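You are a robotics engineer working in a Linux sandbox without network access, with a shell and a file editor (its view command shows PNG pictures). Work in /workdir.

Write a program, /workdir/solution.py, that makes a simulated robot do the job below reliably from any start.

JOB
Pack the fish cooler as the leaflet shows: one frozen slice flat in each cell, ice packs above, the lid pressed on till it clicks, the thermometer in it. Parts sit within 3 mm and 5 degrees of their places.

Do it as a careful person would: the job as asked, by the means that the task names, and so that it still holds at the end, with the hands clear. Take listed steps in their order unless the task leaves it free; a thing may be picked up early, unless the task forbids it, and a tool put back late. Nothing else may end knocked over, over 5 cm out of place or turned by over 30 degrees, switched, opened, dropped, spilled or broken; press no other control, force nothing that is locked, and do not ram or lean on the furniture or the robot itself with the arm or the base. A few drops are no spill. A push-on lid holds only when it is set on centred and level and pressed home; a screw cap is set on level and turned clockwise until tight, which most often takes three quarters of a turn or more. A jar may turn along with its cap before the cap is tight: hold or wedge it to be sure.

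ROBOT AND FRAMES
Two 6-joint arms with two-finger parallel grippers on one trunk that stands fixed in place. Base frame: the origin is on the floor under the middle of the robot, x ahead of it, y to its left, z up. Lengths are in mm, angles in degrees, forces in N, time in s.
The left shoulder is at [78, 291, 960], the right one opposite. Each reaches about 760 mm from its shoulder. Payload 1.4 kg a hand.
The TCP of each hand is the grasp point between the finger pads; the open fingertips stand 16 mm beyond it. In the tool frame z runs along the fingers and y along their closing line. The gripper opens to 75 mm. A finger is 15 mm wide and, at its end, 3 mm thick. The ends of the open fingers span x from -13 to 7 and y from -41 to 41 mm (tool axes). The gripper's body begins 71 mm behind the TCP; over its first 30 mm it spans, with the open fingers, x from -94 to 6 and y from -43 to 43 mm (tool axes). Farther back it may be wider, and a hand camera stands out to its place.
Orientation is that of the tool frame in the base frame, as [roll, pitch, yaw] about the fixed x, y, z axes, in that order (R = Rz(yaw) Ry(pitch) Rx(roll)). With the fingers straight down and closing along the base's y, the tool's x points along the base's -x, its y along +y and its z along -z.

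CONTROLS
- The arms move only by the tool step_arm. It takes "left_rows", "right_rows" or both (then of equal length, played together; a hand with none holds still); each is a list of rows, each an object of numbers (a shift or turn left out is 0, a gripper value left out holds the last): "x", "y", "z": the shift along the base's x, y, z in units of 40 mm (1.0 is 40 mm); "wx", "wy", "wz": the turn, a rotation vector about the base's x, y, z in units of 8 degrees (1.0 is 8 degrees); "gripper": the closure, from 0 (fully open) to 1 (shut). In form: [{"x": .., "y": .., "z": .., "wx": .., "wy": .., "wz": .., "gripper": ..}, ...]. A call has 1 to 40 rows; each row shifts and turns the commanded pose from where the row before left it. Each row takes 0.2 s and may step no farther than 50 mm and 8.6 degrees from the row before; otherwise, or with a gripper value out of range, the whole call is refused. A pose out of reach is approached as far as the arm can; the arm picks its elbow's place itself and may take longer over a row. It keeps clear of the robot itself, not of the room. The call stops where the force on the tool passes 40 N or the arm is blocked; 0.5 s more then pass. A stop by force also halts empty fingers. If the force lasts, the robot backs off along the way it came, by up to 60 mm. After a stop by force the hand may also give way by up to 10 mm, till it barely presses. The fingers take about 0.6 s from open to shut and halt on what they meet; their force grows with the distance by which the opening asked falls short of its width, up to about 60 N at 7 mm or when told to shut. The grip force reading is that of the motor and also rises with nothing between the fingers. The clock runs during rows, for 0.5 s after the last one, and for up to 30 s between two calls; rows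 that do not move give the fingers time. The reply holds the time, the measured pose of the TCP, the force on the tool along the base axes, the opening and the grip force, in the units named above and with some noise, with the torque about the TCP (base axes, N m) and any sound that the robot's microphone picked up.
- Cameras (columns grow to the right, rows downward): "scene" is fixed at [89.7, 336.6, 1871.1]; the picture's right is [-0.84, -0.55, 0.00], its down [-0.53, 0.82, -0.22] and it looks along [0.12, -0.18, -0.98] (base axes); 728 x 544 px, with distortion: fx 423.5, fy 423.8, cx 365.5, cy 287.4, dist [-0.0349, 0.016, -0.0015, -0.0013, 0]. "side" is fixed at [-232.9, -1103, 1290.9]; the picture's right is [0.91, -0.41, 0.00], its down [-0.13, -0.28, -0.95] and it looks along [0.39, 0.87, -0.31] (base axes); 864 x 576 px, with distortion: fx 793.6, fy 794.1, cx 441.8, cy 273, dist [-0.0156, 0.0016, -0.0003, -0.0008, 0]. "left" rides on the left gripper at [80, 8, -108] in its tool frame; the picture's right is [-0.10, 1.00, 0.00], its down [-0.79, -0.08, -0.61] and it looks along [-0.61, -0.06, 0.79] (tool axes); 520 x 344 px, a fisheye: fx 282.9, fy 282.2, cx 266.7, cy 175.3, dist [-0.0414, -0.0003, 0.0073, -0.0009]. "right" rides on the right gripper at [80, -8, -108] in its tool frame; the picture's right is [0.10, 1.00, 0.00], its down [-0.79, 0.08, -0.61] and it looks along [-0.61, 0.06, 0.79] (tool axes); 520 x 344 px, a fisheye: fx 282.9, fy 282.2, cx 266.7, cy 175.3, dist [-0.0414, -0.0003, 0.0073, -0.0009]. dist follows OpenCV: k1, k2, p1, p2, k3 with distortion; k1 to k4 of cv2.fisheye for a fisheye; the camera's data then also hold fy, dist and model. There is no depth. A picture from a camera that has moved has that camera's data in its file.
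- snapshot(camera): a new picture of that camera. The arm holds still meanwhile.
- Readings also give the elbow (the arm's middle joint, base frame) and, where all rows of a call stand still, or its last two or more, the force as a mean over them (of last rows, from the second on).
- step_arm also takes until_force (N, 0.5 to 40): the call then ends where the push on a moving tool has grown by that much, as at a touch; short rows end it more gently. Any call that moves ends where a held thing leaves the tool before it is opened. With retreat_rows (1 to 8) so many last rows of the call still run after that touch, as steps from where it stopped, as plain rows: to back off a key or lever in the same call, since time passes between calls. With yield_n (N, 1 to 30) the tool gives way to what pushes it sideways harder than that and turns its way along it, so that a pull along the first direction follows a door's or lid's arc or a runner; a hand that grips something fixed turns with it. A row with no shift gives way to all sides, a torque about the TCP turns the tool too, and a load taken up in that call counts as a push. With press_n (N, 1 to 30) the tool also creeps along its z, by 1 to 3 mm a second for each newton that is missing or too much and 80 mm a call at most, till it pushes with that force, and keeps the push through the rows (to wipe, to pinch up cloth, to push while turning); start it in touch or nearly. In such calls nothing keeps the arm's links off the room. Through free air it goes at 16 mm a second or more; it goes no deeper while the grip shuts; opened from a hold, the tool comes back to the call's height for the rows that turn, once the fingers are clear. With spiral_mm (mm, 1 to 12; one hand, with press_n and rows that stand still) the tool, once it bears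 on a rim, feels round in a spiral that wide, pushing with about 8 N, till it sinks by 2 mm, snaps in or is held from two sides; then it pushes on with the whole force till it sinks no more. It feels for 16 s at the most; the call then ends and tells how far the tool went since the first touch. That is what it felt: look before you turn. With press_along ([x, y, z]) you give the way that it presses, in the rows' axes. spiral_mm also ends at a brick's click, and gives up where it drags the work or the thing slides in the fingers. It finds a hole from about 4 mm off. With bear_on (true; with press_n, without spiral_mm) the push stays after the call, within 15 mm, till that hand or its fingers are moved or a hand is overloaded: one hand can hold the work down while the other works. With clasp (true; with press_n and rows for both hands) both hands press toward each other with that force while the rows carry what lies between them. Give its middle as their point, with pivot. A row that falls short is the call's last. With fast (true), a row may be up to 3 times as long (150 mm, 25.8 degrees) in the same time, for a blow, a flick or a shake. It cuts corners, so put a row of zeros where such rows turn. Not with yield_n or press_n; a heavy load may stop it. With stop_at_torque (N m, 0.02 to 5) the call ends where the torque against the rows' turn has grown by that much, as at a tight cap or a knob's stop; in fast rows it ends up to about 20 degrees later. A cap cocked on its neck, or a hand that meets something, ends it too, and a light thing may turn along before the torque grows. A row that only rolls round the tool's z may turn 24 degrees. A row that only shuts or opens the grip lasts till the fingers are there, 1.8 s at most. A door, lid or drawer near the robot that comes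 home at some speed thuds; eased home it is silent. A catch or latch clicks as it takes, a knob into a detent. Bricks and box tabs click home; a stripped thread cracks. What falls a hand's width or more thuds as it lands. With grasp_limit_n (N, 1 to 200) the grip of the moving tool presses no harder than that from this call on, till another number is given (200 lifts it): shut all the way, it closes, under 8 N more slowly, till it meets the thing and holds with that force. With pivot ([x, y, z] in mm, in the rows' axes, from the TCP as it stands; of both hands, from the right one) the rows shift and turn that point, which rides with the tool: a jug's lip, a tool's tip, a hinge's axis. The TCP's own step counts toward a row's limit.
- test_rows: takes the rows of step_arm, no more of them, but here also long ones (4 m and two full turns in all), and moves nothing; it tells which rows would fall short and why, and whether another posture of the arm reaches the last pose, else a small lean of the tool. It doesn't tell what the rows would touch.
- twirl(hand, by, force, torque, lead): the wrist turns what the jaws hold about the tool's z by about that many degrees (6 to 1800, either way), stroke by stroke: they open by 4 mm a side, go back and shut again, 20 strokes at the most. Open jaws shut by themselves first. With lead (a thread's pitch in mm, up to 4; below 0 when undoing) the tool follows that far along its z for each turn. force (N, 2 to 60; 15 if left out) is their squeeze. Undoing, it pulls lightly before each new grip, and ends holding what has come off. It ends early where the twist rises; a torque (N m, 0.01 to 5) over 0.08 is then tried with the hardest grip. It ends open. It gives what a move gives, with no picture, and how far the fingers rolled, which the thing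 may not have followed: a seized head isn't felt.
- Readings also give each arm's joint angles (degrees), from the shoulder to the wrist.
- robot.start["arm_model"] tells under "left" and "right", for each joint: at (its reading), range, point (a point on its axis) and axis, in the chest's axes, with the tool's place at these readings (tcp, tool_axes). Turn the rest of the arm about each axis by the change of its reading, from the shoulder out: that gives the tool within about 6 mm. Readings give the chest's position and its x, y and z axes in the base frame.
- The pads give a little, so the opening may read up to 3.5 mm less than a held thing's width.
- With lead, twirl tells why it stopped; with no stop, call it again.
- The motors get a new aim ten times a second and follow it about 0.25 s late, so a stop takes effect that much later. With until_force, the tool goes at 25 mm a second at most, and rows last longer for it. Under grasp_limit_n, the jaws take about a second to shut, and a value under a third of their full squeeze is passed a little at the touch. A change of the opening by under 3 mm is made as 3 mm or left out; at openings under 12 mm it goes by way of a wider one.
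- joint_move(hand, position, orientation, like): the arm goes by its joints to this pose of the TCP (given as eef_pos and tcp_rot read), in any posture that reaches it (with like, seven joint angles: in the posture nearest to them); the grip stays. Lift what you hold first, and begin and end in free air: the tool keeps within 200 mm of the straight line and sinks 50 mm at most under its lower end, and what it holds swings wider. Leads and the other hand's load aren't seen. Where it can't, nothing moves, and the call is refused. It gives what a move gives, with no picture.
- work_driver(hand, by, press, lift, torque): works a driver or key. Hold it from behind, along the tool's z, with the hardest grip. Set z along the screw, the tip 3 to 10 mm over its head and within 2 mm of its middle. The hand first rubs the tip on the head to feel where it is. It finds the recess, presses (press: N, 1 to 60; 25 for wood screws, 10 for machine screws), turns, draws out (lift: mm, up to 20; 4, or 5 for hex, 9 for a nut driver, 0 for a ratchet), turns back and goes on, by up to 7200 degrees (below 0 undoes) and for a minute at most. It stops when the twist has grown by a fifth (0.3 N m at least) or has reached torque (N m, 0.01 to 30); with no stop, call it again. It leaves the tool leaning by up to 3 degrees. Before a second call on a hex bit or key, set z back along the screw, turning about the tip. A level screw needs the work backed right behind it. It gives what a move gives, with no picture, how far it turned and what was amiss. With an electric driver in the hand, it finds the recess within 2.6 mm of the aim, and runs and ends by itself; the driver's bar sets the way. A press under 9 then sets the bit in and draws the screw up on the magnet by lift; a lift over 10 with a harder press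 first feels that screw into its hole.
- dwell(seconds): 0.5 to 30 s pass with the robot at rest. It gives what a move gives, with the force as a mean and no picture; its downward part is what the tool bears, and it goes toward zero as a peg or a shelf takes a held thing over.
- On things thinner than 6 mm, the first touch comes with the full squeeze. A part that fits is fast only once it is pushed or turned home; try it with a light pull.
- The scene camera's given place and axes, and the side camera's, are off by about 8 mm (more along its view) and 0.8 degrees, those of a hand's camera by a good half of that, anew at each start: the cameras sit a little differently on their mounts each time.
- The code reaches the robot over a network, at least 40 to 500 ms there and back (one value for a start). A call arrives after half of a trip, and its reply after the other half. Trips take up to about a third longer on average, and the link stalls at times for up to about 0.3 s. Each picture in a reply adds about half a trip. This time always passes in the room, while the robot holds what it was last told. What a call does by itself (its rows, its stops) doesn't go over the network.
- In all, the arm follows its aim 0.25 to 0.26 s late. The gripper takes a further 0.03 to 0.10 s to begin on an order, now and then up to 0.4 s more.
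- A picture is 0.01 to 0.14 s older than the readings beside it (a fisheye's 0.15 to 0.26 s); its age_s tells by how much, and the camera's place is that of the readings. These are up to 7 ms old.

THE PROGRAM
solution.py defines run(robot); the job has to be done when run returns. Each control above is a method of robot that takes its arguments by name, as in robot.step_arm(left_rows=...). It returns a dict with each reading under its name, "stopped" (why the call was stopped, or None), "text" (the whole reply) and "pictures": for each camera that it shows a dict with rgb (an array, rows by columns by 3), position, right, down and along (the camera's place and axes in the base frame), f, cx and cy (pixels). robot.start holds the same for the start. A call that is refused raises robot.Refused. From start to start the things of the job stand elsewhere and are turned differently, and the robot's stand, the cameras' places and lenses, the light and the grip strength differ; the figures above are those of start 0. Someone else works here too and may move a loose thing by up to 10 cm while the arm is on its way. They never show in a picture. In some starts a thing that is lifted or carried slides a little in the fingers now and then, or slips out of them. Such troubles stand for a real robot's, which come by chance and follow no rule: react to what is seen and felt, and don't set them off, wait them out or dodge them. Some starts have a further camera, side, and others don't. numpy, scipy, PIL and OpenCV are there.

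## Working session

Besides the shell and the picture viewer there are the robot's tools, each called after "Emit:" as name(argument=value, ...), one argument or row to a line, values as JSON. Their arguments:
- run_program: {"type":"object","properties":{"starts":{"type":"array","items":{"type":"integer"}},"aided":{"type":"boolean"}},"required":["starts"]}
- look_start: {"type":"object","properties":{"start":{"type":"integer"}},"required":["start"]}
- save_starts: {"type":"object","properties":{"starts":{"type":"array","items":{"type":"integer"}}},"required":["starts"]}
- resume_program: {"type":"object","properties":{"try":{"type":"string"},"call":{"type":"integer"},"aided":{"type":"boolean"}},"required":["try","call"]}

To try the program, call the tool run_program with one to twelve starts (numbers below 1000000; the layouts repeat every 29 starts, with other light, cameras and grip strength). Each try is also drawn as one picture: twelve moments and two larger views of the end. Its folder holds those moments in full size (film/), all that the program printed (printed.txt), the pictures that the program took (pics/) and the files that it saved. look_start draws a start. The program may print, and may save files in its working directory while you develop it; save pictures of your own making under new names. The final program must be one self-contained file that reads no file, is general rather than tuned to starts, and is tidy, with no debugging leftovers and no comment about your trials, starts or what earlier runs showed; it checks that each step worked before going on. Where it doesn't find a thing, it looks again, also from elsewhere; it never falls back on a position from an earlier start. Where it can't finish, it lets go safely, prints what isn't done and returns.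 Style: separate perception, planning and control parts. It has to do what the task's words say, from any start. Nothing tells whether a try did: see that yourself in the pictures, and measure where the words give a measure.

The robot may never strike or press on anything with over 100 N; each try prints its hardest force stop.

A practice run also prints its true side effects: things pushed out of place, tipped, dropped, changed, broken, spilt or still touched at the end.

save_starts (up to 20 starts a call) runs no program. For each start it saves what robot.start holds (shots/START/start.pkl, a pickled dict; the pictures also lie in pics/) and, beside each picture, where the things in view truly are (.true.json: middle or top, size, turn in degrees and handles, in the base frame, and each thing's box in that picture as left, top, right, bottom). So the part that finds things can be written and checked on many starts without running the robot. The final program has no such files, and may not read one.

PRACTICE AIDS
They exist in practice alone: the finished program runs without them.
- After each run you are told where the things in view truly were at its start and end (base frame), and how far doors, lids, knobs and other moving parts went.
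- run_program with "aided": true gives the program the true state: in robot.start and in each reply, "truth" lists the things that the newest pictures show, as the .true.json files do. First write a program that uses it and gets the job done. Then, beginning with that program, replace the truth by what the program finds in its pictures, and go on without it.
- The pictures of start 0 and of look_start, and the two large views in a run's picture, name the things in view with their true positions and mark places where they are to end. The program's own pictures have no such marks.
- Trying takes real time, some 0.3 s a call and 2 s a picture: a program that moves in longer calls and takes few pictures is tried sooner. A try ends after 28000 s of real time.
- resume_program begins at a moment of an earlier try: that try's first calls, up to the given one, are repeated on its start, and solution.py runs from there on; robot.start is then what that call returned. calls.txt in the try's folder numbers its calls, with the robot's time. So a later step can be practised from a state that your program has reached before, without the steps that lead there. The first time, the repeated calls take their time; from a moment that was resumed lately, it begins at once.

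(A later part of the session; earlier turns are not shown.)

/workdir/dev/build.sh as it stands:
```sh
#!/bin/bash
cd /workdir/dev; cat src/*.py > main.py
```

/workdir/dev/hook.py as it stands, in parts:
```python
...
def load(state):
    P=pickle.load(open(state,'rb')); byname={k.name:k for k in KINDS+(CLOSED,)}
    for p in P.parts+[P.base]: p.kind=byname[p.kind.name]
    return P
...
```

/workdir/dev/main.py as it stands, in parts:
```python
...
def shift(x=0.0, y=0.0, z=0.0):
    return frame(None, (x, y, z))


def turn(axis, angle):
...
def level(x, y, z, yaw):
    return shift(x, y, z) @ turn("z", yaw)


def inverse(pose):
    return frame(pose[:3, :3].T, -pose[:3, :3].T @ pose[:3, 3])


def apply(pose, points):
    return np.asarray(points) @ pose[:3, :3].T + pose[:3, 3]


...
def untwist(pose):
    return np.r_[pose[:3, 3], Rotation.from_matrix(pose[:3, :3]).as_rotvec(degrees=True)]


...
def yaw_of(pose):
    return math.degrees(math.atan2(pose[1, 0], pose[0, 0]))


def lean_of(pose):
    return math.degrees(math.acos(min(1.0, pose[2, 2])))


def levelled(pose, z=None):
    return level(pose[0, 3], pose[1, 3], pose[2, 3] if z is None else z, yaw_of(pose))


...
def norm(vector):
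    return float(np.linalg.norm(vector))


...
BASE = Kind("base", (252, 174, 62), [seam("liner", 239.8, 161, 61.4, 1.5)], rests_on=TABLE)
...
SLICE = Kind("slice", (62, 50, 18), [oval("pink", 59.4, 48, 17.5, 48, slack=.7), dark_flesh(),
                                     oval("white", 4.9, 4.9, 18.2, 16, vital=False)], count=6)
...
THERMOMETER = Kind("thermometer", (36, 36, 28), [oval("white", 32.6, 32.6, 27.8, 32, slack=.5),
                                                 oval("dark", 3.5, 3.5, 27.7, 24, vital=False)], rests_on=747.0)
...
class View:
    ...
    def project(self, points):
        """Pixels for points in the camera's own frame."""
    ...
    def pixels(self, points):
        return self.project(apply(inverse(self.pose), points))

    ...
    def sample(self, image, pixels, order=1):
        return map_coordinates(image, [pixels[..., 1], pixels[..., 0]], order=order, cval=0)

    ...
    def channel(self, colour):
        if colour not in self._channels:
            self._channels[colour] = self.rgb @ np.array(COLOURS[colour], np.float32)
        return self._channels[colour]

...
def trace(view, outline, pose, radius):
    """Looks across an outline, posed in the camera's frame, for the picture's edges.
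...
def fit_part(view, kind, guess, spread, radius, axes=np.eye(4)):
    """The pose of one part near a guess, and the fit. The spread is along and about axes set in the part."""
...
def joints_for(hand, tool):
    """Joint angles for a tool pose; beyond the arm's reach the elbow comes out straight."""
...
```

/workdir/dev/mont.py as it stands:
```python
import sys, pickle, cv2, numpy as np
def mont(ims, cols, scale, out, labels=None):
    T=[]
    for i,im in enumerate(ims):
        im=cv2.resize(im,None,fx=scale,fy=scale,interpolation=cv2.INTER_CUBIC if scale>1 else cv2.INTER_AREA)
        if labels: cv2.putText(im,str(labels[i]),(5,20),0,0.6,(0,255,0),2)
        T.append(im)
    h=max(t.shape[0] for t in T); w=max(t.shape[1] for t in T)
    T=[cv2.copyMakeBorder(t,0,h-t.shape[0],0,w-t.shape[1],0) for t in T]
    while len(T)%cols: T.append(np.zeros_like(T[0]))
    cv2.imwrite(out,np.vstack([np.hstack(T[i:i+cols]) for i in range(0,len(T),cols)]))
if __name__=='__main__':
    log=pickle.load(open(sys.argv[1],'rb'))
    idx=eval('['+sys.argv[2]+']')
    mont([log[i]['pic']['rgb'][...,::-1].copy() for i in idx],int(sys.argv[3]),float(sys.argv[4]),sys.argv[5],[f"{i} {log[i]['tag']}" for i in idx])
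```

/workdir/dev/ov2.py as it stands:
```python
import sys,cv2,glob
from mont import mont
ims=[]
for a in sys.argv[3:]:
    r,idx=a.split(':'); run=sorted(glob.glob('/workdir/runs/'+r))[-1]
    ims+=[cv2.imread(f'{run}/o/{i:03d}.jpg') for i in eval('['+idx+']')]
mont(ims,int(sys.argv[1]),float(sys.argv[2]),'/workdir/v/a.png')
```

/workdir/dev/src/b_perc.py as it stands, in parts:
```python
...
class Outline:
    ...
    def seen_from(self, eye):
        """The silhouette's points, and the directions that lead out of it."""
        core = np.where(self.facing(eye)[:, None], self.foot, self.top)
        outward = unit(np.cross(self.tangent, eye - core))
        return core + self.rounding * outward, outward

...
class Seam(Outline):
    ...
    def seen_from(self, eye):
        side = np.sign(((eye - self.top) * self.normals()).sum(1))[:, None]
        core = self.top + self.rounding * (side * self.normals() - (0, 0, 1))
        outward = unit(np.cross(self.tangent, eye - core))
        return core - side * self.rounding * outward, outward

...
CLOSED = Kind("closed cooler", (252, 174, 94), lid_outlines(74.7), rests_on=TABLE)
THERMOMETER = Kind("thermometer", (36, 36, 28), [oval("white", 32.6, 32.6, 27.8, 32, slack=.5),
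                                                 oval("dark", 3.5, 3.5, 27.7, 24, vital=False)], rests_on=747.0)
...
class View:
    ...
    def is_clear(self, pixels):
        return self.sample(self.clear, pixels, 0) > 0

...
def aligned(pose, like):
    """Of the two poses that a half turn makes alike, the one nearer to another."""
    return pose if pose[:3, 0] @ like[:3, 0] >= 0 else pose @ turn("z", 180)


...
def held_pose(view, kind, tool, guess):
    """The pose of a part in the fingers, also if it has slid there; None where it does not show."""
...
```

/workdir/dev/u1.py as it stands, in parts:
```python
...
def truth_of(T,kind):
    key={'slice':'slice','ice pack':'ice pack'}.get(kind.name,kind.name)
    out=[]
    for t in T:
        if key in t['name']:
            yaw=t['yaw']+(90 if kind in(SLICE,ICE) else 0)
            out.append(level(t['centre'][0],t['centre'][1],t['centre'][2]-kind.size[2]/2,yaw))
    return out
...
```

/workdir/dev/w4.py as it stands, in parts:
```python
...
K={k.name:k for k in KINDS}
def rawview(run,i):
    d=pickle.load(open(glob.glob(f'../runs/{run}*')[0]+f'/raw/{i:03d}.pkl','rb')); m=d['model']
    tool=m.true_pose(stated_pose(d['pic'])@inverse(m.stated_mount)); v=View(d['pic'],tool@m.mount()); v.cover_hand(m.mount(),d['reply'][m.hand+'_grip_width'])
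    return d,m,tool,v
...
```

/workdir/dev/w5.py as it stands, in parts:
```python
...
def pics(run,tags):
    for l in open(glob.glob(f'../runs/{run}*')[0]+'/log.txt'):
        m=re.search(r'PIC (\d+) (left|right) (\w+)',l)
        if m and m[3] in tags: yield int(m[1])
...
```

```bash
cd /workdir/dev; cat > x5.py <<'E'
from w5 import *
import main
for run in ('014','015_start0','015_start1','015_start5','015_start28','017_start0','017_start1','017_start5','017_start28'):
    for i in pics(run,('prepare','take_hold','examine')):
        d,m,tool,v=rawview(run,i)
        tt=truth_of(d['truth'],THERMOMETER); tb=truth_of(d['truth'],BASE)
        if not tt or d['load']: continue
        L=open(glob.glob(f'../runs/{run}*')[0]+'/log.txt').read().split(f'PIC {i} ')[1].split('PIC')[0]
        mm=re.findall(r'refit thermometer \S+ \S+ \(([-\d.]+) ([-\d.]+) ([-\d.]+) y',L)
        if not mm: continue
        p=level(*map(float,mm[-1]),0); o=''
        main.BLEED=.01
        for n in range(4): p,r=fit_part(v,THERMOMETER,levelled(p),(6,6,6,.1,.1,.1),4)
        T=inverse(v.pose)@p; ol=THERMOMETER.outlines[0]; pts,edges,across,inv,found=trace(v,ol,T,2.5); miss=((edges-v.project(apply(T,pts)))*across).sum(1)
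        print(run[-9:],i,'free z err %.1f'%(p[2,3]-tt[0][2,3]),'dist %.0f'%norm(T[:3,3]),'rms %.2f'%miss[found].std(),'face',v.sample(v.channel('white'),v.pixels(apply(p,[(-7,0,27.8)]))))
E
python3 x5.py
```

```text
014 5 free z err 4.9 dist 215 rms 1.02 face [171.7]
014 6 free z err -4.4 dist 187 rms 0.17 face [186.3]
014 9 free z err -6.2 dist 236 rms 0.24 face [226.7]
15_start0 20 free z err -8.0 dist 260 rms 0.13 face [217.]
15_start1 20 free z err -4.4 dist 265 rms 0.15 face [236.8]
15_start5 19 free z err -9.5 dist 261 rms 0.12 face [224.6]
5_start28 20 free z err -2.7 dist 260 rms 0.20 face [179.7]
17_start0 20 free z err -8.8 dist 261 rms 0.14 face [215.8]
17_start0 98 free z err -7.1 dist 233 rms 0.41 face [208.3]
17_start0 99 free z err -5.2 dist 186 rms 0.10 face [191.1]
17_start0 109 free z err -6.1 dist 228 rms 0.18 face [183.]
17_start0 110 free z err -4.4 dist 179 rms 0.22 face [166.1]
17_start1 20 free z err -4.4 dist 262 rms 0.16 face [237.1]
17_start5 19 free z err -9.1 dist 260 rms 0.12 face [230.3]
17_start5 119 free z err -6.2 dist 228 rms 0.45 face [174.9]
17_start5 120 free z err -4.6 dist 178 rms 0.23 face [167.8]
17_start5 123 free z err -4.5 dist 230 rms 0.39 face [193.7]
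7_start28 20 free z err -3.1 dist 260 rms 0.24 face [177.8]
7_start28 99 free z err -4.5 dist 233 rms 0.28 face [175.5]
7_start28 103 free z err -9.8 dist 246 rms 0.22 face [202.6]
```

```bash
cd /workdir/dev; sed -i 's/oval("white", 32.6, 32.6, 27.8, 32, slack=.5)/oval("white", 31.7, 31.7, 27.8, 32, slack=.5)/' src/b_perc.py; ./build.sh; grep -E " (ice|cro) h ?[4-7]" /tmp/w5_new.txt | cut -c1-170; for s in 1; do grep -E "MOVE|SEAT|SETBACK|PRESS|SLIDE|!!" ../runs/017_start$s/log.txt | cut -c1-190; done
```

```text
_start0 30 cro h 68 tilt  1 err [-1.2  0.  -0.1] load 24/24 sc24 [ 0.1  0.  -0.1 -0.  -0.1  0. ] base True 154/154 [ 0.8  0.1 -0.1]
_start0 35 cro h 69 tilt  1 err [-0.3  0.6 -1.4] load 22/22 sc22 [ 0.2  0.  -0.1 -0.   0.  -0.1] base True 154/154 [ 2.2 -0.2  1.1]
_start0 79 ice h 70 tilt 15 err [-0.   1.1  0. ] load 59/60 sc59 [-0.2  0.1  0.3  0.1 -0.   0.1] base True 123/123 [ 0.6 -0.1 -0.2]
_start0 84 ice h 69 tilt 37 err [-0.2  0.2  1. ] load 48/57 sc48 [ 0.4  0.2 -0.2 -0.1 -0.3 -0.1] base True 46/46 [2.3 1.1 1.1]
_start0 89 ice h 70 tilt 32 err [-0.7 -7.4 -1.4] load 47/64 sc47 [ 0.7 -0.4 -0.7 -0.2 -0.6  0.1] base True 86/108 [-0.6  0.8  0.6]
_start0 91 ice h 71 tilt 45 err [-0.6 -5.3 -1.1] load 47/62 sc47 [-1.2  0.  -0.2  0.1 -0.2  0.3] base True 47/47 [ 0.3 -0.5  0.3]
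_start1 30 cro h 70 tilt  0 err [-0.2 -0.  -1.8] load 22/24 sc22 [-0. -0.  0.  0.  0.  0.] base True 153/153 [ 0.9  1.4 -0.5]
_start1 35 cro h 69 tilt  1 err [ 1.5  0.1 -2.1] load 22/24 sc22 [-0. -0.  0.  0.  0. -0.] base True 152/152 [ 0.5 -0.5  1.2]
_start1 82 ice h 69 tilt 15 err [-0.5  0.1 -0.2] load 65/65 sc65 [ 0.  -0.   0.  -0.1  0.2  0. ] base True 70/70 [ 0.2 -0.5  0.1]
_start1 90 ice h 70 tilt 15 err [0.  0.8 0.2] load 65/65 sc65 [ 0.2  0.1  0.3 -0.   0.   0. ] base True 102/102 [0.1 0.1 0.5]
_start1 95 ice h 71 tilt 38 err [-2.6 -0.5  1.1] load 59/62 sc59 [ 0.3 -0.3  0.1 -0.  -0.2 -0.3] base True 46/48 [-0.4 -1.  -0.3]
_start5 32 cro h 68 tilt  6 err [0.5 1.3 4.8] load 22/24 sc22 [ 0.5  0.  -0.3 -0.  -0.7  0.1] base True 155/155 [2.5 2.4 2.6]
_start5 37 cro h 68 tilt 14 err [-0.2  1.7  6.3] load 20/20 sc20 [-0.4  0.1 -0.1 -0.   0.9  0. ] base True 159/159 [1.3 1.3 0.6]
_start5 39 cro h 68 tilt 14 err [0.1 1.7 4.4] load 20/20 sc20 [ 0.2  0.  -0.1 -0.   0.   0. ] base True 159/159 [ 0.8 -0.   0.4]
_start5 96 ice h 71 tilt 42 err [ 0.2 -1.4  0.7] load 59/63 sc59 [-0.1  0.   0.2 -0.1 -0.2 -0. ] base True 37/37 [-0.9  1.2 -0.5]
_start5 104 ice h 70 tilt 31 err [ 0.4 -0.3 -0.8] load 65/66 sc65 [ 0.6  0.1  0.3  0.1 -0.1  0. ] base True 115/115 [ 0.8 -0.5  0.4]
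_start5 112 ice h 70 tilt 30 err [ 0.7 -0.3  0.1] load 62/63 sc62 [-0.6  0.1 -0.1 -0.1 -0.4 -0.1] base True 82/83 [1.5 0.3 0.1]
start28 30 cro h 68 tilt  1 err [-0.7  0.1 -1. ] load 24/24 sc24 [ 0.  -0.  -0.1  0.  -0.2 -0. ] base True 153/153 [ 1.  -0.   0.6]
start28 35 cro h 68 tilt  2 err [ 0.7 -0.3 -1.4] load 24/24 sc24 [ 0.1  0.  -0.1 -0.  -0.2 -0.1] base True 153/153 [ 2.  -0.9  1.4]
start28 82 ice h 69 tilt 22 err [-0.2  0.3 -0.5] load 58/60 sc58 [-0.2 -0.   0.2 -0.  -0.  -0.1] base True 109/109 [ 0.6 -0.4 -0.2]
start28 87 ice h 70 tilt 15 err [-0.5 -0.9  0.2] load 57/57 sc57 [-0.2 -0.   0.2 -0.1 -0.1  0. ] base True 74/74 [-2.   2.   0.5]
start28 92 ice h 69 tilt 29 err [ 0.1 -0.1  0.1] load 60/65 sc60 [-1.1 -0.1  0.8 -0.1  0.4  0.1] base True 108/108 [-0.1 -0.4  0.2]
[45/116s] MOVE None
[45/116s] MOVE long divider left tilt 0 cost 1.1 (333.6 573.5 744.0 y87.8 l0.0) -> (0.0 0.0 12.0 y180.0 l0.0) seat 0
[92/172s]    PRESS 25 clicks 0 (354.9 290.3 775.5 y171.4 l178.8) -> (355.1 290.3 775.5 y171.3 l178.8)
[97/178s]   SEAT long divider [0. 0.] [-0.7  0.1  0.   0.   0.  -0.2] truth [0. 0. 0. 0.]
[97/178s] MOVE cross divider left tilt 0 cost 0.6 (256.2 619.3 744.0 y89.4 l0.0) -> (-38.5 0.0 12.0 y-90.0 l0.0) seat 0
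[146/236s]    PRESS 25 clicks 0 (441.7 261.9 793.9 y-98.6 l179.9) -> (442.6 261.1 792.4 y-98.7 l179.5)
[151/242s]   SEAT cross divider [-38.5   0. ] [-0.3  0.2  0.  -0.   0.   0.1] truth [-0.3 -0.2  0.   0. ]
[151/242s] MOVE cross divider left tilt 0 cost 0.6 (296.2 619.0 744.0 y89.5 l0.0) -> (38.5 0.0 12.0 y-90.0 l0.0) seat 1
[191/289s]    PRESS 25 clicks 0 (365.2 270.7 792.0 y-98.8 l179.8) -> (366.4 270.0 791.1 y-98.9 l179.3)
[196/295s]   SEAT cross divider [38.5  0. ] [ 1.5 -0.5 -0.   0.  -0.  -0.1] truth [ 1.5 -0.7  0.   0. ]
[196/295s] MOVE slice left tilt 10 cost 0.3 (258.1 5.6 744.0 y85.0 l0.0) -> (-76.7 -37.6 12.0 y-90.0 l0.0) seat 0
[234/344s]   SEAT slice [-76.7 -37.6] [ 0.7  0.4  0.1 -0.  -0.   0.3] truth [ 1.6  0.   0.  -1. ]
[234/344s] MOVE slice left tilt 10 cost 1.1 (331.6 -15.8 744.0 y1.0 l0.0) -> (-76.7 37.6 12.0 y-90.0 l0.0) seat 1
[267/387s]   SEAT slice [-76.7  37.6] [-0.3 -2.7  0.  -0.   0.  -1.1] truth [ 0.6 -3.7  0.  -2. ]
[269/389s]   SEAT slice [-76.7  37.6] [-0.3 -2.9  0.1 -0.   0.  -1.2] truth [ 0.6 -3.7  0.  -2. ]
[269/389s] SLIDE slice 1
[293/426s]   SEAT slice [-76.7  37.6] [-0.7  0.4  0.1 -0.   0.1 -0.5] truth [ 0.1  0.3  0.  -1. ]
[293/426s] MOVE slice left tilt 10 cost 1.2 (338.0 76.2 744.0 y-12.8 l0.0) -> (0.0 -37.6 12.0 y90.0 l0.0) seat 2
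[326/469s]   SEAT slice [  0.  -37.6] [ 3.7  0.5  0.1 -0.  -0.  -0.1] truth [ 3.2  0.2  0.  -1. ]
[328/471s]   SEAT slice [  0.  -37.6] [ 3.8  0.6  0.1 -0.  -0.  -0.4] truth [ 3.2  0.2  0.  -1. ]
[328/471s] SLIDE slice 2
[358/505s]   SEAT slice [  0.  -37.6] [-0.5 -1.  -0.1 -0.  -0.  -1.9] truth [-0.6 -1.3  0.  -2. ]
[358/505s] MOVE slice left tilt 15 cost 1.4 (325.7 -107.6 744.0 y172.5 l0.0) -> (0.0 37.6 12.0 y90.0 l0.0) seat 3
[393/551s]   SEAT slice [ 0.  37.6] [ 1.5 -1.7  0.   0.   0.1 -0.7] truth [ 1.1 -2.6  0.  -1. ]
[395/552s]   SEAT slice [ 0.  37.6] [ 1.4 -1.8  0.   0.   0.  -0.6] truth [ 1.1 -2.6  0.  -1. ]
[395/552s] SLIDE slice 3
[421/592s]   SEAT slice [ 0.  37.6] [ 0.8 -0.7  0.1 -0.   0.  -0.4] truth [ 0.  -1.8  0.  -1. ]
[421/592s] MOVE slice left tilt 0 cost 2.8 (255.4 82.1 744.0 y4.0 l0.0) -> (76.7 37.6 12.0 y-90.0 l0.0) seat 5
[455/634s]   SEAT slice [76.7 37.6] [-0.9 -0.2  0.1 -0.   0.  -0.5] truth [-1.6 -0.   0.  -1. ]
[455/634s] MOVE slice left tilt 0 cost 3.8 (242.4 -101.4 744.0 y-1.1 l0.0) -> (76.7 -37.6 12.0 y90.0 l0.0) seat 4
[490/679s]   SEAT slice [ 76.7 -37.6] [ 2.5 -0.1  0.  -0.   0.  -0.8] truth [ 0.9 -0.2  0.  -1. ]
[492/680s]   SEAT slice [ 76.7 -37.6] [ 2.5 -0.1  0.  -0.   0.  -1. ] truth [ 0.9 -0.2  0.  -1. ]
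[492/680s] SLIDE slice 4
[521/713s]   SEAT slice [ 76.7 -37.6] [-1.4  1.  -0.  -0.  -0.  -0.8] truth [-2.3  1.4  0.  -1. ]
[521/713s] MOVE ice pack left tilt 15 cost 1.1 (468.4 66.5 744.0 y175.6 l0.0) -> (-76.7 0.0 36.0 y90.0 l0.0) seat 0
[569/770s]   SEAT ice pack [-76.7   0. ] [-1.3 -1.9 -0.1 -0.   0.   0.3] truth [-0.4 -2.   0.  -0. ]
[571/772s]   SEAT ice pack [-76.7   0. ] [-1.2 -2.1  0.1  0.   0.1  0.3] truth [-0.4 -2.   0.  -0. ]
[571/772s] SLIDE ice pack 0
[598/812s]   SEAT ice pack [-76.7   0. ] [-1.2 -0.3 -0.  -0.   0.   0.5] truth [-0.7 -0.   0.  -0. ]
[598/812s] MOVE ice pack left tilt 15 cost 1.4 (461.9 -25.5 744.0 y175.5 l0.0) -> (0.0 0.0 36.0 y90.0 l0.0) seat 1
[643/865s]   SEAT ice pack [0. 0.] [-1.  -1.8  0.3 -0.   0.   0.4] truth [-0.8 -1.1  0.   1. ]
[643/865s] MOVE ice pack left tilt 38 cost 4.9 (455.5 -117.8 744.0 y175.6 l0.0) -> (76.7 0.0 36.0 y90.0 l0.0) seat 2
[691/926s]   SEAT ice pack [76.7  0. ] [-1.6 -2.5  0.1 -0.   0.1  1.2] truth [-0.8 -1.4  0.   1. ]
[693/927s]   SEAT ice pack [76.7  0. ] [-1.8 -2.7  0.1 -0.   0.1  1.1] truth [-0.8 -1.4  0.   1. ]
[693/927s] SLIDE ice pack 2
[722/969s]   SEAT ice pack [76.7  0. ] [-1.5  0.8  0.4 -0.   0.   0.8] truth [-1.3  1.6  0.   1. ]
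[722/969s] MOVE lid left tilt 8 cost 1.1 (462.2 572.0 744.0 y89.5 l0.0) -> (0.0 0.0 60.0 y0.0 l0.0) seat 0
[737/993s] SETBACK the left hand was stopped (far off its course)
[738/995s]    !! stopped in row 3 (left hand): the held thing left the tool; the commanded pose is now the measured one ['stopped in row 3 (left hand): the held thing left the tool; the comm
[739/996s] SETBACK the left hand was stopped (stopped in row 3 (left hand): the held thing left the tool; the commanded pose is now the measured one)
[773/1065s] MOVE None
[773/1065s] MOVE None
[773/1065s] SETBACK there is no lid within reach
[804/1129s] MOVE None
[804/1129s] MOVE None
[804/1129s] SETBACK there is no lid within reach
[835/1191s] MOVE None
[835/1191s] MOVE None
[835/1191s] SETBACK there is no lid within reach
[866/1252s] MOVE None
[866/1252s] MOVE None
[866/1252s] SETBACK there is no lid within reach
[897/1314s] MOVE None
[897/1314s] MOVE None
[897/1314s] SETBACK there is no lid within reach
[928/1374s] MOVE None
[928/1374s] MOVE None
[928/1374s] SETBACK there is no lid within reach
```

View /workdir/runs/017_start1/film.png

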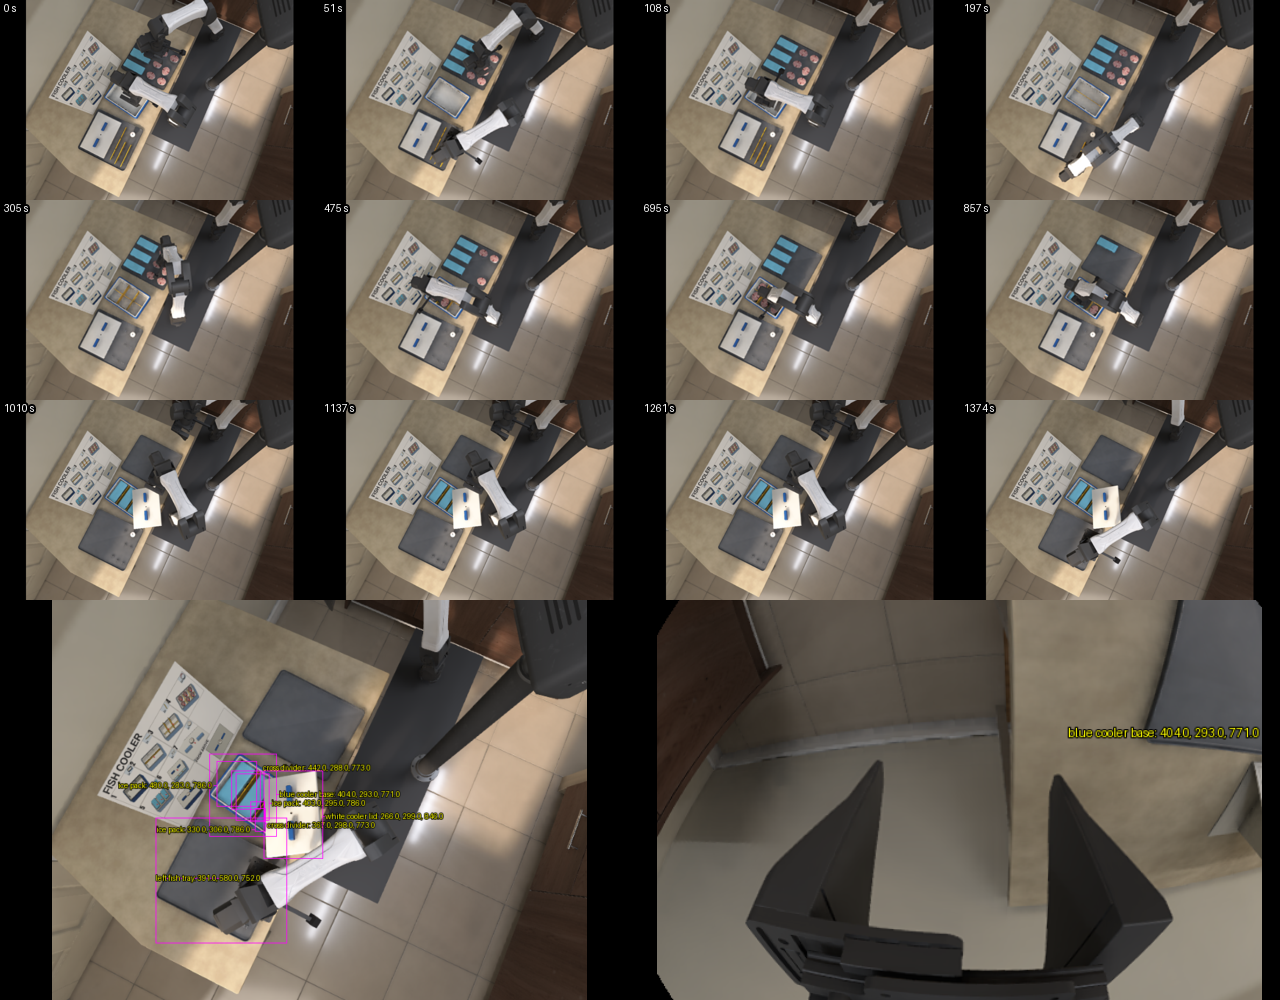

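```bash
cd /workdir/dev; awk -F'[[/]' '$2>=722 && $2<=745' ../runs/017_start1/log.txt | cut -c1-200; python3 - <<'E'
import pickle,sys
from main import *
np.set_printoptions(precision=1,suppress=True,linewidth=200)
M=pickle.load(open('../runs/017_start1/mot.pkl','rb'))
for m in M:
    if 735<=m['call']<=740: print(m['call'],m['who'],m['n'],'cmd',m['cmd'][:3,3],yaw_of(m['cmd']),lean_of(m['cmd']),'read',m['read'][:3,3],yaw_of(m['read']),lean_of(m['read']),m['F'],joints_for('left',m['cmd']),joints_for('left',m['read']))
E
sed -n '737,741p' ../runs/017_start1/calls.txt | cut -c1-400
```

```text
[722/969s] PIC 99 left examine
[722/969s]    refit base m164/166/182 s0.6 (403.3 284.3 739.8 y170.2 l0.3) d[ 1.4  0.5 -0.6  0.1 -0.1 -0.1]
[722/969s]    refit ice pack m71/71/86 s1.7 (328.8 298.9 776.1 y-98.9 l0.2) d[ 0.1  3.3  0.4 -0.   0.  -0.4]
[722/969s]   SEAT ice pack [76.7  0. ] [-1.5  0.8  0.4 -0.   0.   0.8] truth [-1.3  1.6  0.   1. ]
[722/969s] STATE 722 lid
[722/969s] MOVE lid left tilt 8 cost 1.1 (462.2 572.0 744.0 y89.5 l0.0) -> (0.0 0.0 60.0 y0.0 l0.0) seat 0
[723/970s]    grip 72 -> 71.6 0.1
[725/976s] PIC 100 left take_hold
[725/976s]    refit lid m84/92/92 s1.3 (461.2 572.1 745.9 y89.3 l0.1) d[ 0.1  1.1  1.9  0.1 -0.  -0.2]
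[727/978s]    settle 1 [-0.3 -0.7 -0.5  0.   0.3 -0.1] lag 6.7 
[728/978s] PIC 101 left take_hold
[728/978s]    refit lid m91/92/92 s1.7 (461.7 570.7 748.2 y89.0 l0.1) d[-1.4 -0.6  2.3  0.  -0.  -0.3]
[730/980s]    settle 2 [-0.3  0.3 -0.  -0.1 -0.1  0.1] lag 6.3 
[734/984s]    lower 4 [-0.1 -0.4  0.5  0.3 -0.2 -0.1] lag 6.3 [-0.6, -1.6, 0.1]
[734/984s]    settle 0 [-0.1 -0.4  0.5  0.3 -0.2 -0.1] lag 6.3 
[735/986s]    grip 0 -> 56.5 42.4
[737/993s] SETBACK the left hand was stopped (far off its course)
[738/995s]    !! stopped in row 3 (left hand): the held thing left the tool; the commanded pose is now the measured one ['stopped in row 3 (left hand): the held thing left the tool; the commanded pose
[739/996s] SETBACK the left hand was stopped (stopped in row 3 (left hand): the held thing left the tool; the commanded pose is now the measured one)
[739/996s] STATE 739 lid
[740/998s]    grip 75 -> 74.9 0.1
[742/1004s] PIC 102 left look_round
[742/1004s]    refit lid m28/65/92 s0.7 NONE
[745/1010s] PIC 103 scene overhead_views
735 grip 1 cmd [463.1 522.5 779.4] -175.68257640029253 173.2064515452308 read [459.2 521.8 785.8] -175.5 173.0954194623516 [2.1, 2.0, 1.1] [28.1 56.1 53.3 65.   3.9 23.7] [28.2 54.4 55.  64.9  3.8 23.6]
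736 _follow 9 cmd [464.6 522.3 831.2] -175.63659871492933 173.0747176861771 read [455.2 518.6 824.5] -175.5 174.27642558351255 [0.8, 0.4, -2.2] [28.  52.5 47.8 73.9  3.9 23.5] [28.2 52.  50.5 73.3  3.9 23.6]
737 _follow 21 cmd [246.4 269.1 905.1] -94.63062325582123 172.15150510244317 read [289.  289.2 922.3] -97.9 160.891833013911 [7.2, 10.1, 3.1] [ -3.  -15.5 120.3  76.2  -7.8 -88.6] [ -3.3 -17.9 118.5  68.1 -15.5 -82.5]
738 _follow 3 cmd [246.4 269.1 905.1] -94.63062325582123 172.15150510244317 read [307.8 230.1 920. ] -86.50000000000001 164.76459212765974 [-0.6, -1.6, -0.4] [ -3.  -15.5 120.3  76.2  -7.8 -88.6] [ -3.1 -17.2 122.1  60.5   4.5 -97.9]
739 _halt 4 cmd [307.8 230.1 920. ] -86.50000000000001 164.76459212765974 read [294.  234.9 914. ] -87.6 168.40241645886272 [0.4, -0.2, 1.4] [ -3.1 -17.2 122.1  60.5   4.5 -97.9] [ -2.8 -16.8 122.1  63.6   3.4 -95.9]
740 grip 1 cmd [307.8 230.1 920. ] -86.50000000000001 164.76459212765974 read [293.9 234.9 914.3] -87.6 168.31028227097397 [0.9, 0.4, 0.2] [ -3.1 -17.2 122.1  60.5   4.5 -97.9] [ -2.8 -17.  122.2  63.6   3.4 -95.9]
737 992.8 s step_arm
738 994.8 s step_arm
739 996.2 s step_arm
740 997.6 s step_arm
741 1003.8 s step_arm
```

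```bash
cd /workdir/dev; awk -F'[[/]' '$2>=591 && $2<=676' ../runs/017_start0/log.txt | grep -v settle | cut -c1-160; python3 ov2.py 2 0.9 017_start0:86,87,88,89;  python3 - <<'E'
import json
for s in range(29):
    T=json.load(open(f'/workdir/shots/{s}/pics/000_scene.true.json'))['things']
    import glob
    T=[t for f in glob.glob(f'/workdir/shots/{s}/pics/000_*.true.json') for t in json.load(open(f))['things']]
    b=[t for t in T if 'base' in t['name']]; l=[t for t in T if 'leaflet' in t['name']]; d=[t for t in T if 'lid' in t['name']]
    print(s,b and (b[0]['centre'][:2],b[0]['yaw']),l and (l[0]['centre'],l[0]['size'],l[0]['yaw'],l[0]['tilt'],l[0]['foot_top_z']),d and d[0]['centre'][:2])
E
```

```text
[591/1065s] PIC 85 left examine
[591/1065s]    refit base m162/162/182 s0.9 (418.8 168.3 738.0 y89.6 l0.7) d[-0.2 -0.4  0.4  0.2 -0.1 -1.2]
[591/1065s]    refit ice pack m70/70/86 s1.4 (420.8 244.6 773.9 y-179.3 l0.8) d[-1.1  0.1 -0.4 -0.  -0.   1.1]
[591/1065s]   SEAT ice pack [76.7  0. ] [-1.1  0.1 -0.4 -0.  -0.   1.1] truth [0.3 0.7 0.  1. ]
[591/1065s] MOVE ice pack right tilt 30 cost 1.8 (480.1 -221.8 744.0 y5.1 l0.0) -> (-76.7 0.0 36.0 y-90.0 l0.0) seat 0
[593/1072s]    grip 72 -> 72.0 0.1
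[595/1076s] PIC 86 right take_hold
[595/1076s]    refit ice pack m86/86/86 s1.0 (479.3 -220.3 742.7 y4.9 l0.1) d[-0.7  1.5 -1.3 -0.1 -0.1 -0.3]
[599/1081s] PIC 87 right take_hold
[599/1081s]    refit ice pack m84/86/86 s0.6 (480.0 -220.2 743.3 y4.8 l0.1) d[ 0.7  0.   0.6 -0.   0.1 -0.1]
[604/1089s]    lower 4 [ 1.2  0.5  1.6 -0.  -0.1 -0.1] lag 1.0 [-1.0, -0.1, 0.6]
[606/1092s]    grip 0 -> 55.8 30.1
[609/1099s] PIC 88 right place
[609/1099s]    load m11/61/86 s0.7 [ 7.3  0.5 -5.  -0.1  2.7 -0.4]
[609/1099s]    refit base m145/145/182 s2.6 (417.8 167.8 741.9 y89.3 l0.6) d[-0.4  1.   3.8 -0.1  0.1 -0.3]
[610/1102s]    lower 0 [ 1.8  2.9  4.5  1.3 -1.2  0.2] lag -12.2 [2.7, 3.8, -1.2]
[613/1105s] PIC 89 right place
[613/1105s]    load m30/66/86 s2.2 [ 1.3 -0.4 -1.  -0.2 -0.4  0.1]
[613/1105s]    refit base m88/109/182 s0.7 (417.2 168.6 742.7 y89.3 l0.5) d[ 0.7  0.6  0.8 -0.1  0.  -0. ]
[624/1122s]    lower 2 [ 0.   0.   2.4  0.1 -0.2 -0.1] lag -6.8 [0.3, 0.9, -1.7]
[631/1132s]    lower 4 [-0.6 -0.5 -3.3 -0.4  0.4 -0. ] lag 3.7 [-1.2, -1.4, 1.1]
[635/1138s]    lower 4 [-7.1 -2.  -4.2 -0.5  0.9 -0.2] lag 22.0 [1.0, 2.6, 6.7]
[639/1144s]    lower 4 [-8.2 -2.2 -5.7 -0.4  1.   0.2] lag 36.5 [-0.7, -1.5, 8.8]
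[639/1144s] SETBACK the ice pack does not go down into its place
[641/1147s] PIC 90 right place
[641/1147s]    load m4/65/86 s0.4 [-7.4 -0.3 -1.8 -0.3 13.5  0.7]
[641/1147s]    refit base m143/143/182 s0.6 (417.6 168.1 742.0 y89.2 l0.5) d[-0.5 -0.4 -0.7  0.   0.1 -0.1]
[642/1149s]    lower 0 [ 3.2  2.   3.6  0.8 -0.9 -0.3] lag -13.8 [0.2, 3.1, -2.7]
[646/1154s] PIC 91 right place
[646/1154s]    load m3/64/86 s0.2 [-1.7  0.   0.   0.2 -0.3  0.3]
[646/1154s]    refit base m47/47/182 s0.8 (417.9 167.6 742.3 y88.8 l0.5) d[-0.4 -0.4  0.3  0.  -0.1 -0.4]
[659/1174s]    lower 3 [-0.3  1.2  2.2  0.1 -0.2  0.1] lag -5.3 [0.7, 0.3, 0.6]
[665/1183s]    lower 4 [ 0.3 -1.2  0.9 -0.1  0.  -0.1] lag -3.5 [3.4, 3.7, -1.2]
[666/1184s]    lower 1 [-5.  -1.   0.5 -0.4 -1.7  0.2] lag -6.3 [1.9, 1.6, -0.5]
[674/1196s]    lower 4 [-0.5 -1.3 -0.5 -0.3  0.3 -0.1] lag -0.0 [2.1, 0.5, -1.5]
[675/1197s]    grip 60 -> 60.4 0.2
[676/1200s] STATE 676 ice pack
0 ([415.0, 180.0], -90.0) [] [442.0, 480.0]
1 ([406.0, 290.0], 172.0) [] [460.0, 580.0]
2 ([488.0, 119.0], -79.0) [] [498.0, 427.0]
3 ([525.0, 175.0], -96.0) [] [541.0, 475.0]
4 ([441.0, 169.0], -82.0) [] [439.0, 493.0]
5 ([595.0, 130.0], -92.0) [] [603.0, 435.0]
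6 ([580.0, 126.0], -91.0) [] [585.0, 417.0]
7 ([466.0, 123.0], -80.0) [] [505.0, 429.0]
8 ([476.0, 219.0], -81.0) [] [494.0, 539.0]
9 ([435.0, 272.0], -88.0) [] [442.0, 579.0]
10 ([415.0, 180.0], -90.0) [] [453.0, 477.0]
11 ([470.0, 226.0], -92.0) [] [498.0, 527.0]
12 ([456.0, 222.0], -87.0) [] [489.0, 535.0]
13 ([476.0, 66.0], -94.0) [] [489.0, 408.0]
14 ([458.0, 107.0], -91.0) [] [510.0, 430.0]
15 ([407.0, 136.0], -87.0) [] [455.0, 433.0]
16 ([455.0, 325.0], -173.0) [] [491.0, 595.0]
17 ([533.0, 287.0], -89.0) [] [560.0, 580.0]
18 ([565.0, 230.0], -90.0) [] [599.0, 537.0]
19 ([419.0, 277.0], -88.0) [] [451.0, 571.0]
20 ([442.0, 167.0], -90.0) [] [440.0, 508.0]
21 ([569.0, 308.0], -94.0) [] [599.0, 611.0]
22 ([518.0, 204.0], -88.0) [] [547.0, 534.0]
23 ([408.0, 129.0], -94.0) [] [448.0, 433.0]
24 ([523.0, 185.0], -5.0) [] [545.0, 470.0]
25 ([435.0, 126.0], -87.0) [] [460.0, 430.0]
26 ([576.0, 71.0], -88.0) [] [599.0, 384.0]
27 ([504.0, 230.0], -102.0) [] [547.0, 546.0]
28 ([372.0, 135.0], -86.0) [] [401.0, 463.0]
```

View /workdir/v/a.png

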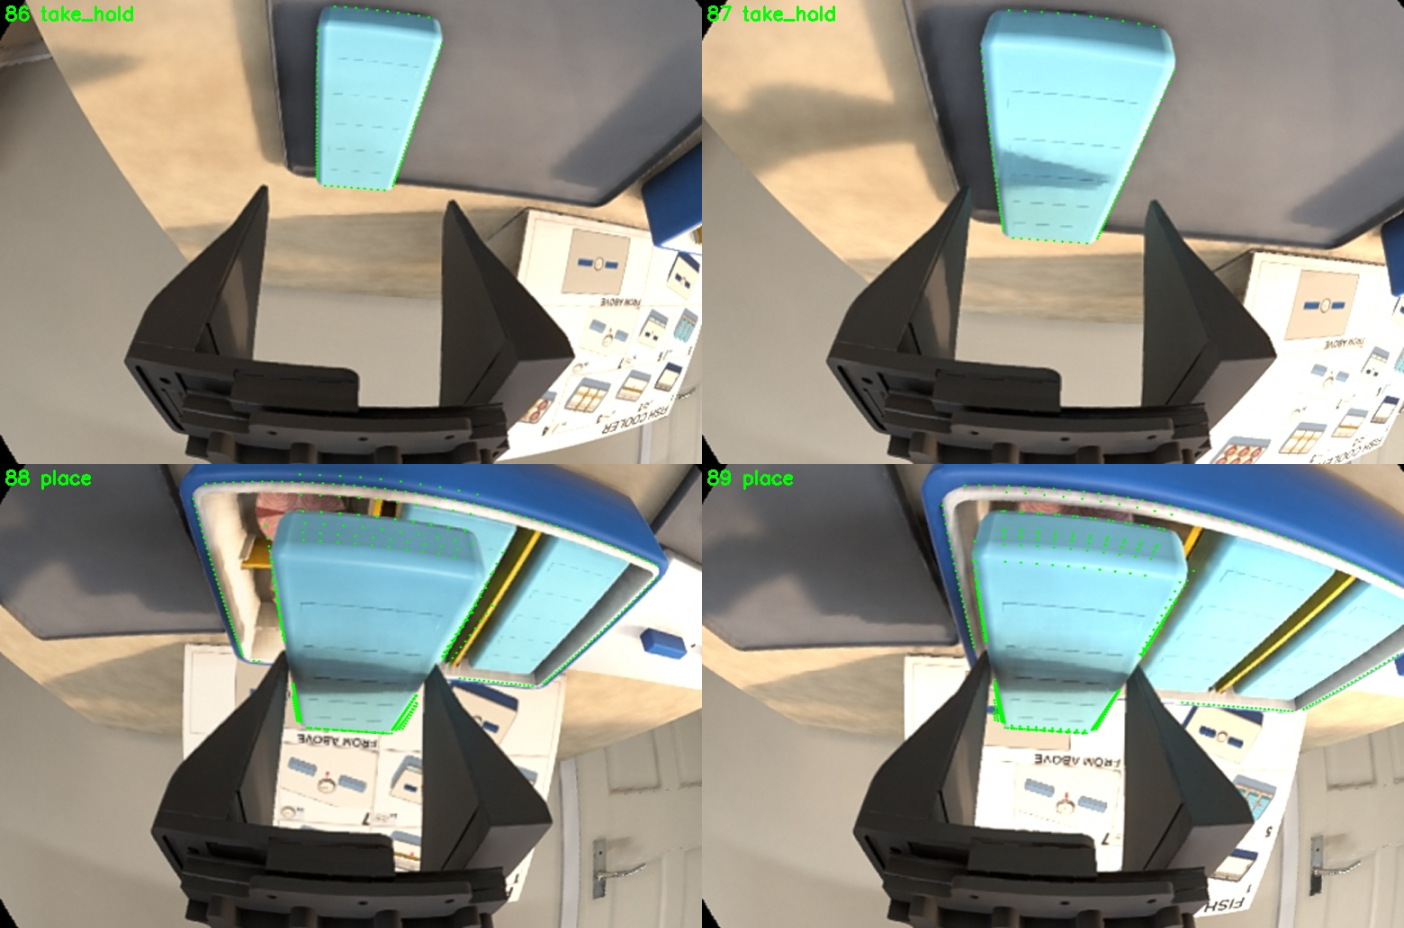

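```bash
cd /workdir/dev; cat > x6.py <<'E'
from w5 import *
def draw(v,k,p,im,col,s=3):
    for ol in k.outlines:
        T=inverse(v.pose)@p; u=v.project(apply(T,ol.seen_from(inverse(T)[:3,3])[0]))
        for x,c in zip(u,v.is_clear(u)):
            if c: cv2.circle(im,tuple(np.round(((x+.5)*s-.5)*16).astype(int)),24,col,-1,cv2.LINE_AA,4)
if __name__=='__main__':
  run=sys.argv[1]; ims=[]
  for i in eval(sys.argv[2]):
    d,m,tool,v=rawview(run,i); k=K[d['load'][0]]; g=tool@d['load'][1]
    tb=aligned(truth_of(d['truth'],BASE)[0],d['base']); tp=min((d['base']@inverse(tb)@t for t in truth_of(d['truth'],k)),key=lambda t:norm(t[:3,3]-g[:3,3]))
    print(i,'truth - guess',(inverse(g)@tp)[:3,3],[t['tilt'] for t in d['truth'] if k.name in t['name']])
    grip=levelled(inverse(g)@tool@shift(z=12)); loose=2 if k is SLICE else .6
    p0,r=fit_part(v,k,g,(1.6,.4,1.6,.5,2,loose),6,grip); print('  plain',untwist(inverse(g)@p0),r.matched,r.in_view,r.score,'%.1f'%r.surprise)
    for sl in [shift(x) for x in (-14,-7,0,7,14)]+[turn('y',a) for a in(-16,-8,8,16)]:
        p,r=fit_part(v,k,g@grip@sl@inverse(grip),(3,1,3,1,7,3*loose),10,grip); print('  ',untwist(sl)[[0,4]],untwist(inverse(g)@p),r.matched,r.score,'%.1f'%r.surprise)
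    hp=held_pose(v,k,tool,g)
    im=cv2.resize(d['pic']['rgb'][...,::-1].copy(),None,fx=3,fy=3,interpolation=cv2.INTER_CUBIC); draw(v,k,g,im,(0,0,255)); draw(v,k,p0,im,(255,0,255))
    if hp is not None: draw(v,k,hp,im,(0,255,0))
    ims.append(im[:750,450:1250])
  cv2.imwrite('../v/a.png',np.hstack(ims))
E
python3 x6.py 017_start0 88,89
```

```text
88 truth - guess [ 3.2  0.6 -8.2] [0, 0, 2]
  plain [ 0.2  0.2 -1.   0.  -1.1 -0.4] [25.] [62.] [25.] 1.3
   [-14.   0.] [10.5  0.5 -5.4  0.1  3.1 -0.4] [54.] [54.] 2.1
   [-7.  0.] [ 6.8  0.5 -4.5 -0.1  2.8 -0.4] [51.] [51.] 1.6
   [0. 0.] [-0.7  0.8 -3.6  0.2  1.6 -0.1] [47.] [47.] 1.4
   [7. 0.] [-6.1  1.  -3.   0.2  0.7  0.2] [46.] [46.] 1.4
   [14.  0.] [-12.5   1.1  -2.1   0.1  -0.3   0.4] [44.] [44.] 1.3
   [  0. -16.] [-2.1  0.3  1.5 -0.  13.6 -1.1] [13.] [13.] 1.0
   [ 0. -8.] [-0.7  1.5 -1.1 -0.   3.8 -0.7] [37.] [37.] 1.8
   [0. 8.] [-0.6  0.8 -3.6  0.2  1.6 -0.1] [48.] [48.] 2.0
   [ 0. 16.] [  2.4  -0.1   1.5  -0.1 -12.5   0.7] [11.] [11.] 0.7
89 truth - guess [-6.1 -0.5  0.2] [0, 0, 1]
  plain [ 0.7 -0.4 -0.7 -0.2 -0.6  0.1] [47.] [64.] [47.] 1.2
   [-14.   0.] [14.3  0.  -2.2  0.1  1.1  0.5] [48.] [48.] 0.8
   [-7.  0.] [ 6.5 -0.4 -1.5 -0.2  0.1  0.1] [49.] [49.] 0.7
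   [0. 0.] [ 2.6 -0.6 -0.8 -0.3 -0.3 -0. ] [45.] [45.] 1.0
   [7. 0.] [-6.5 -1.3  0.  -0.6 -1.6 -0.8] [53.] [53.] 1.2
   [14.  0.] [-13.3   0.1   0.6  -0.1  -2.6   0.8] [37.] [37.] 0.6
   [  0. -16.] [-0.  -0.4 -1.4 -0.1  0.   0.1] [38.] [38.] 2.4
   [ 0. -8.] [ 2.6 -0.6 -0.9 -0.3 -0.3  0. ] [46.] [46.] 1.6
   [0. 8.] [-4.6 -0.6 -1.2  0.1 -2.2  0.5] [45.] [45.] 2.1
   [ 0. 16.] [-1.8  0.4  0.9  0.1 -6.5  2. ] [31.] [31.] 2.1
```

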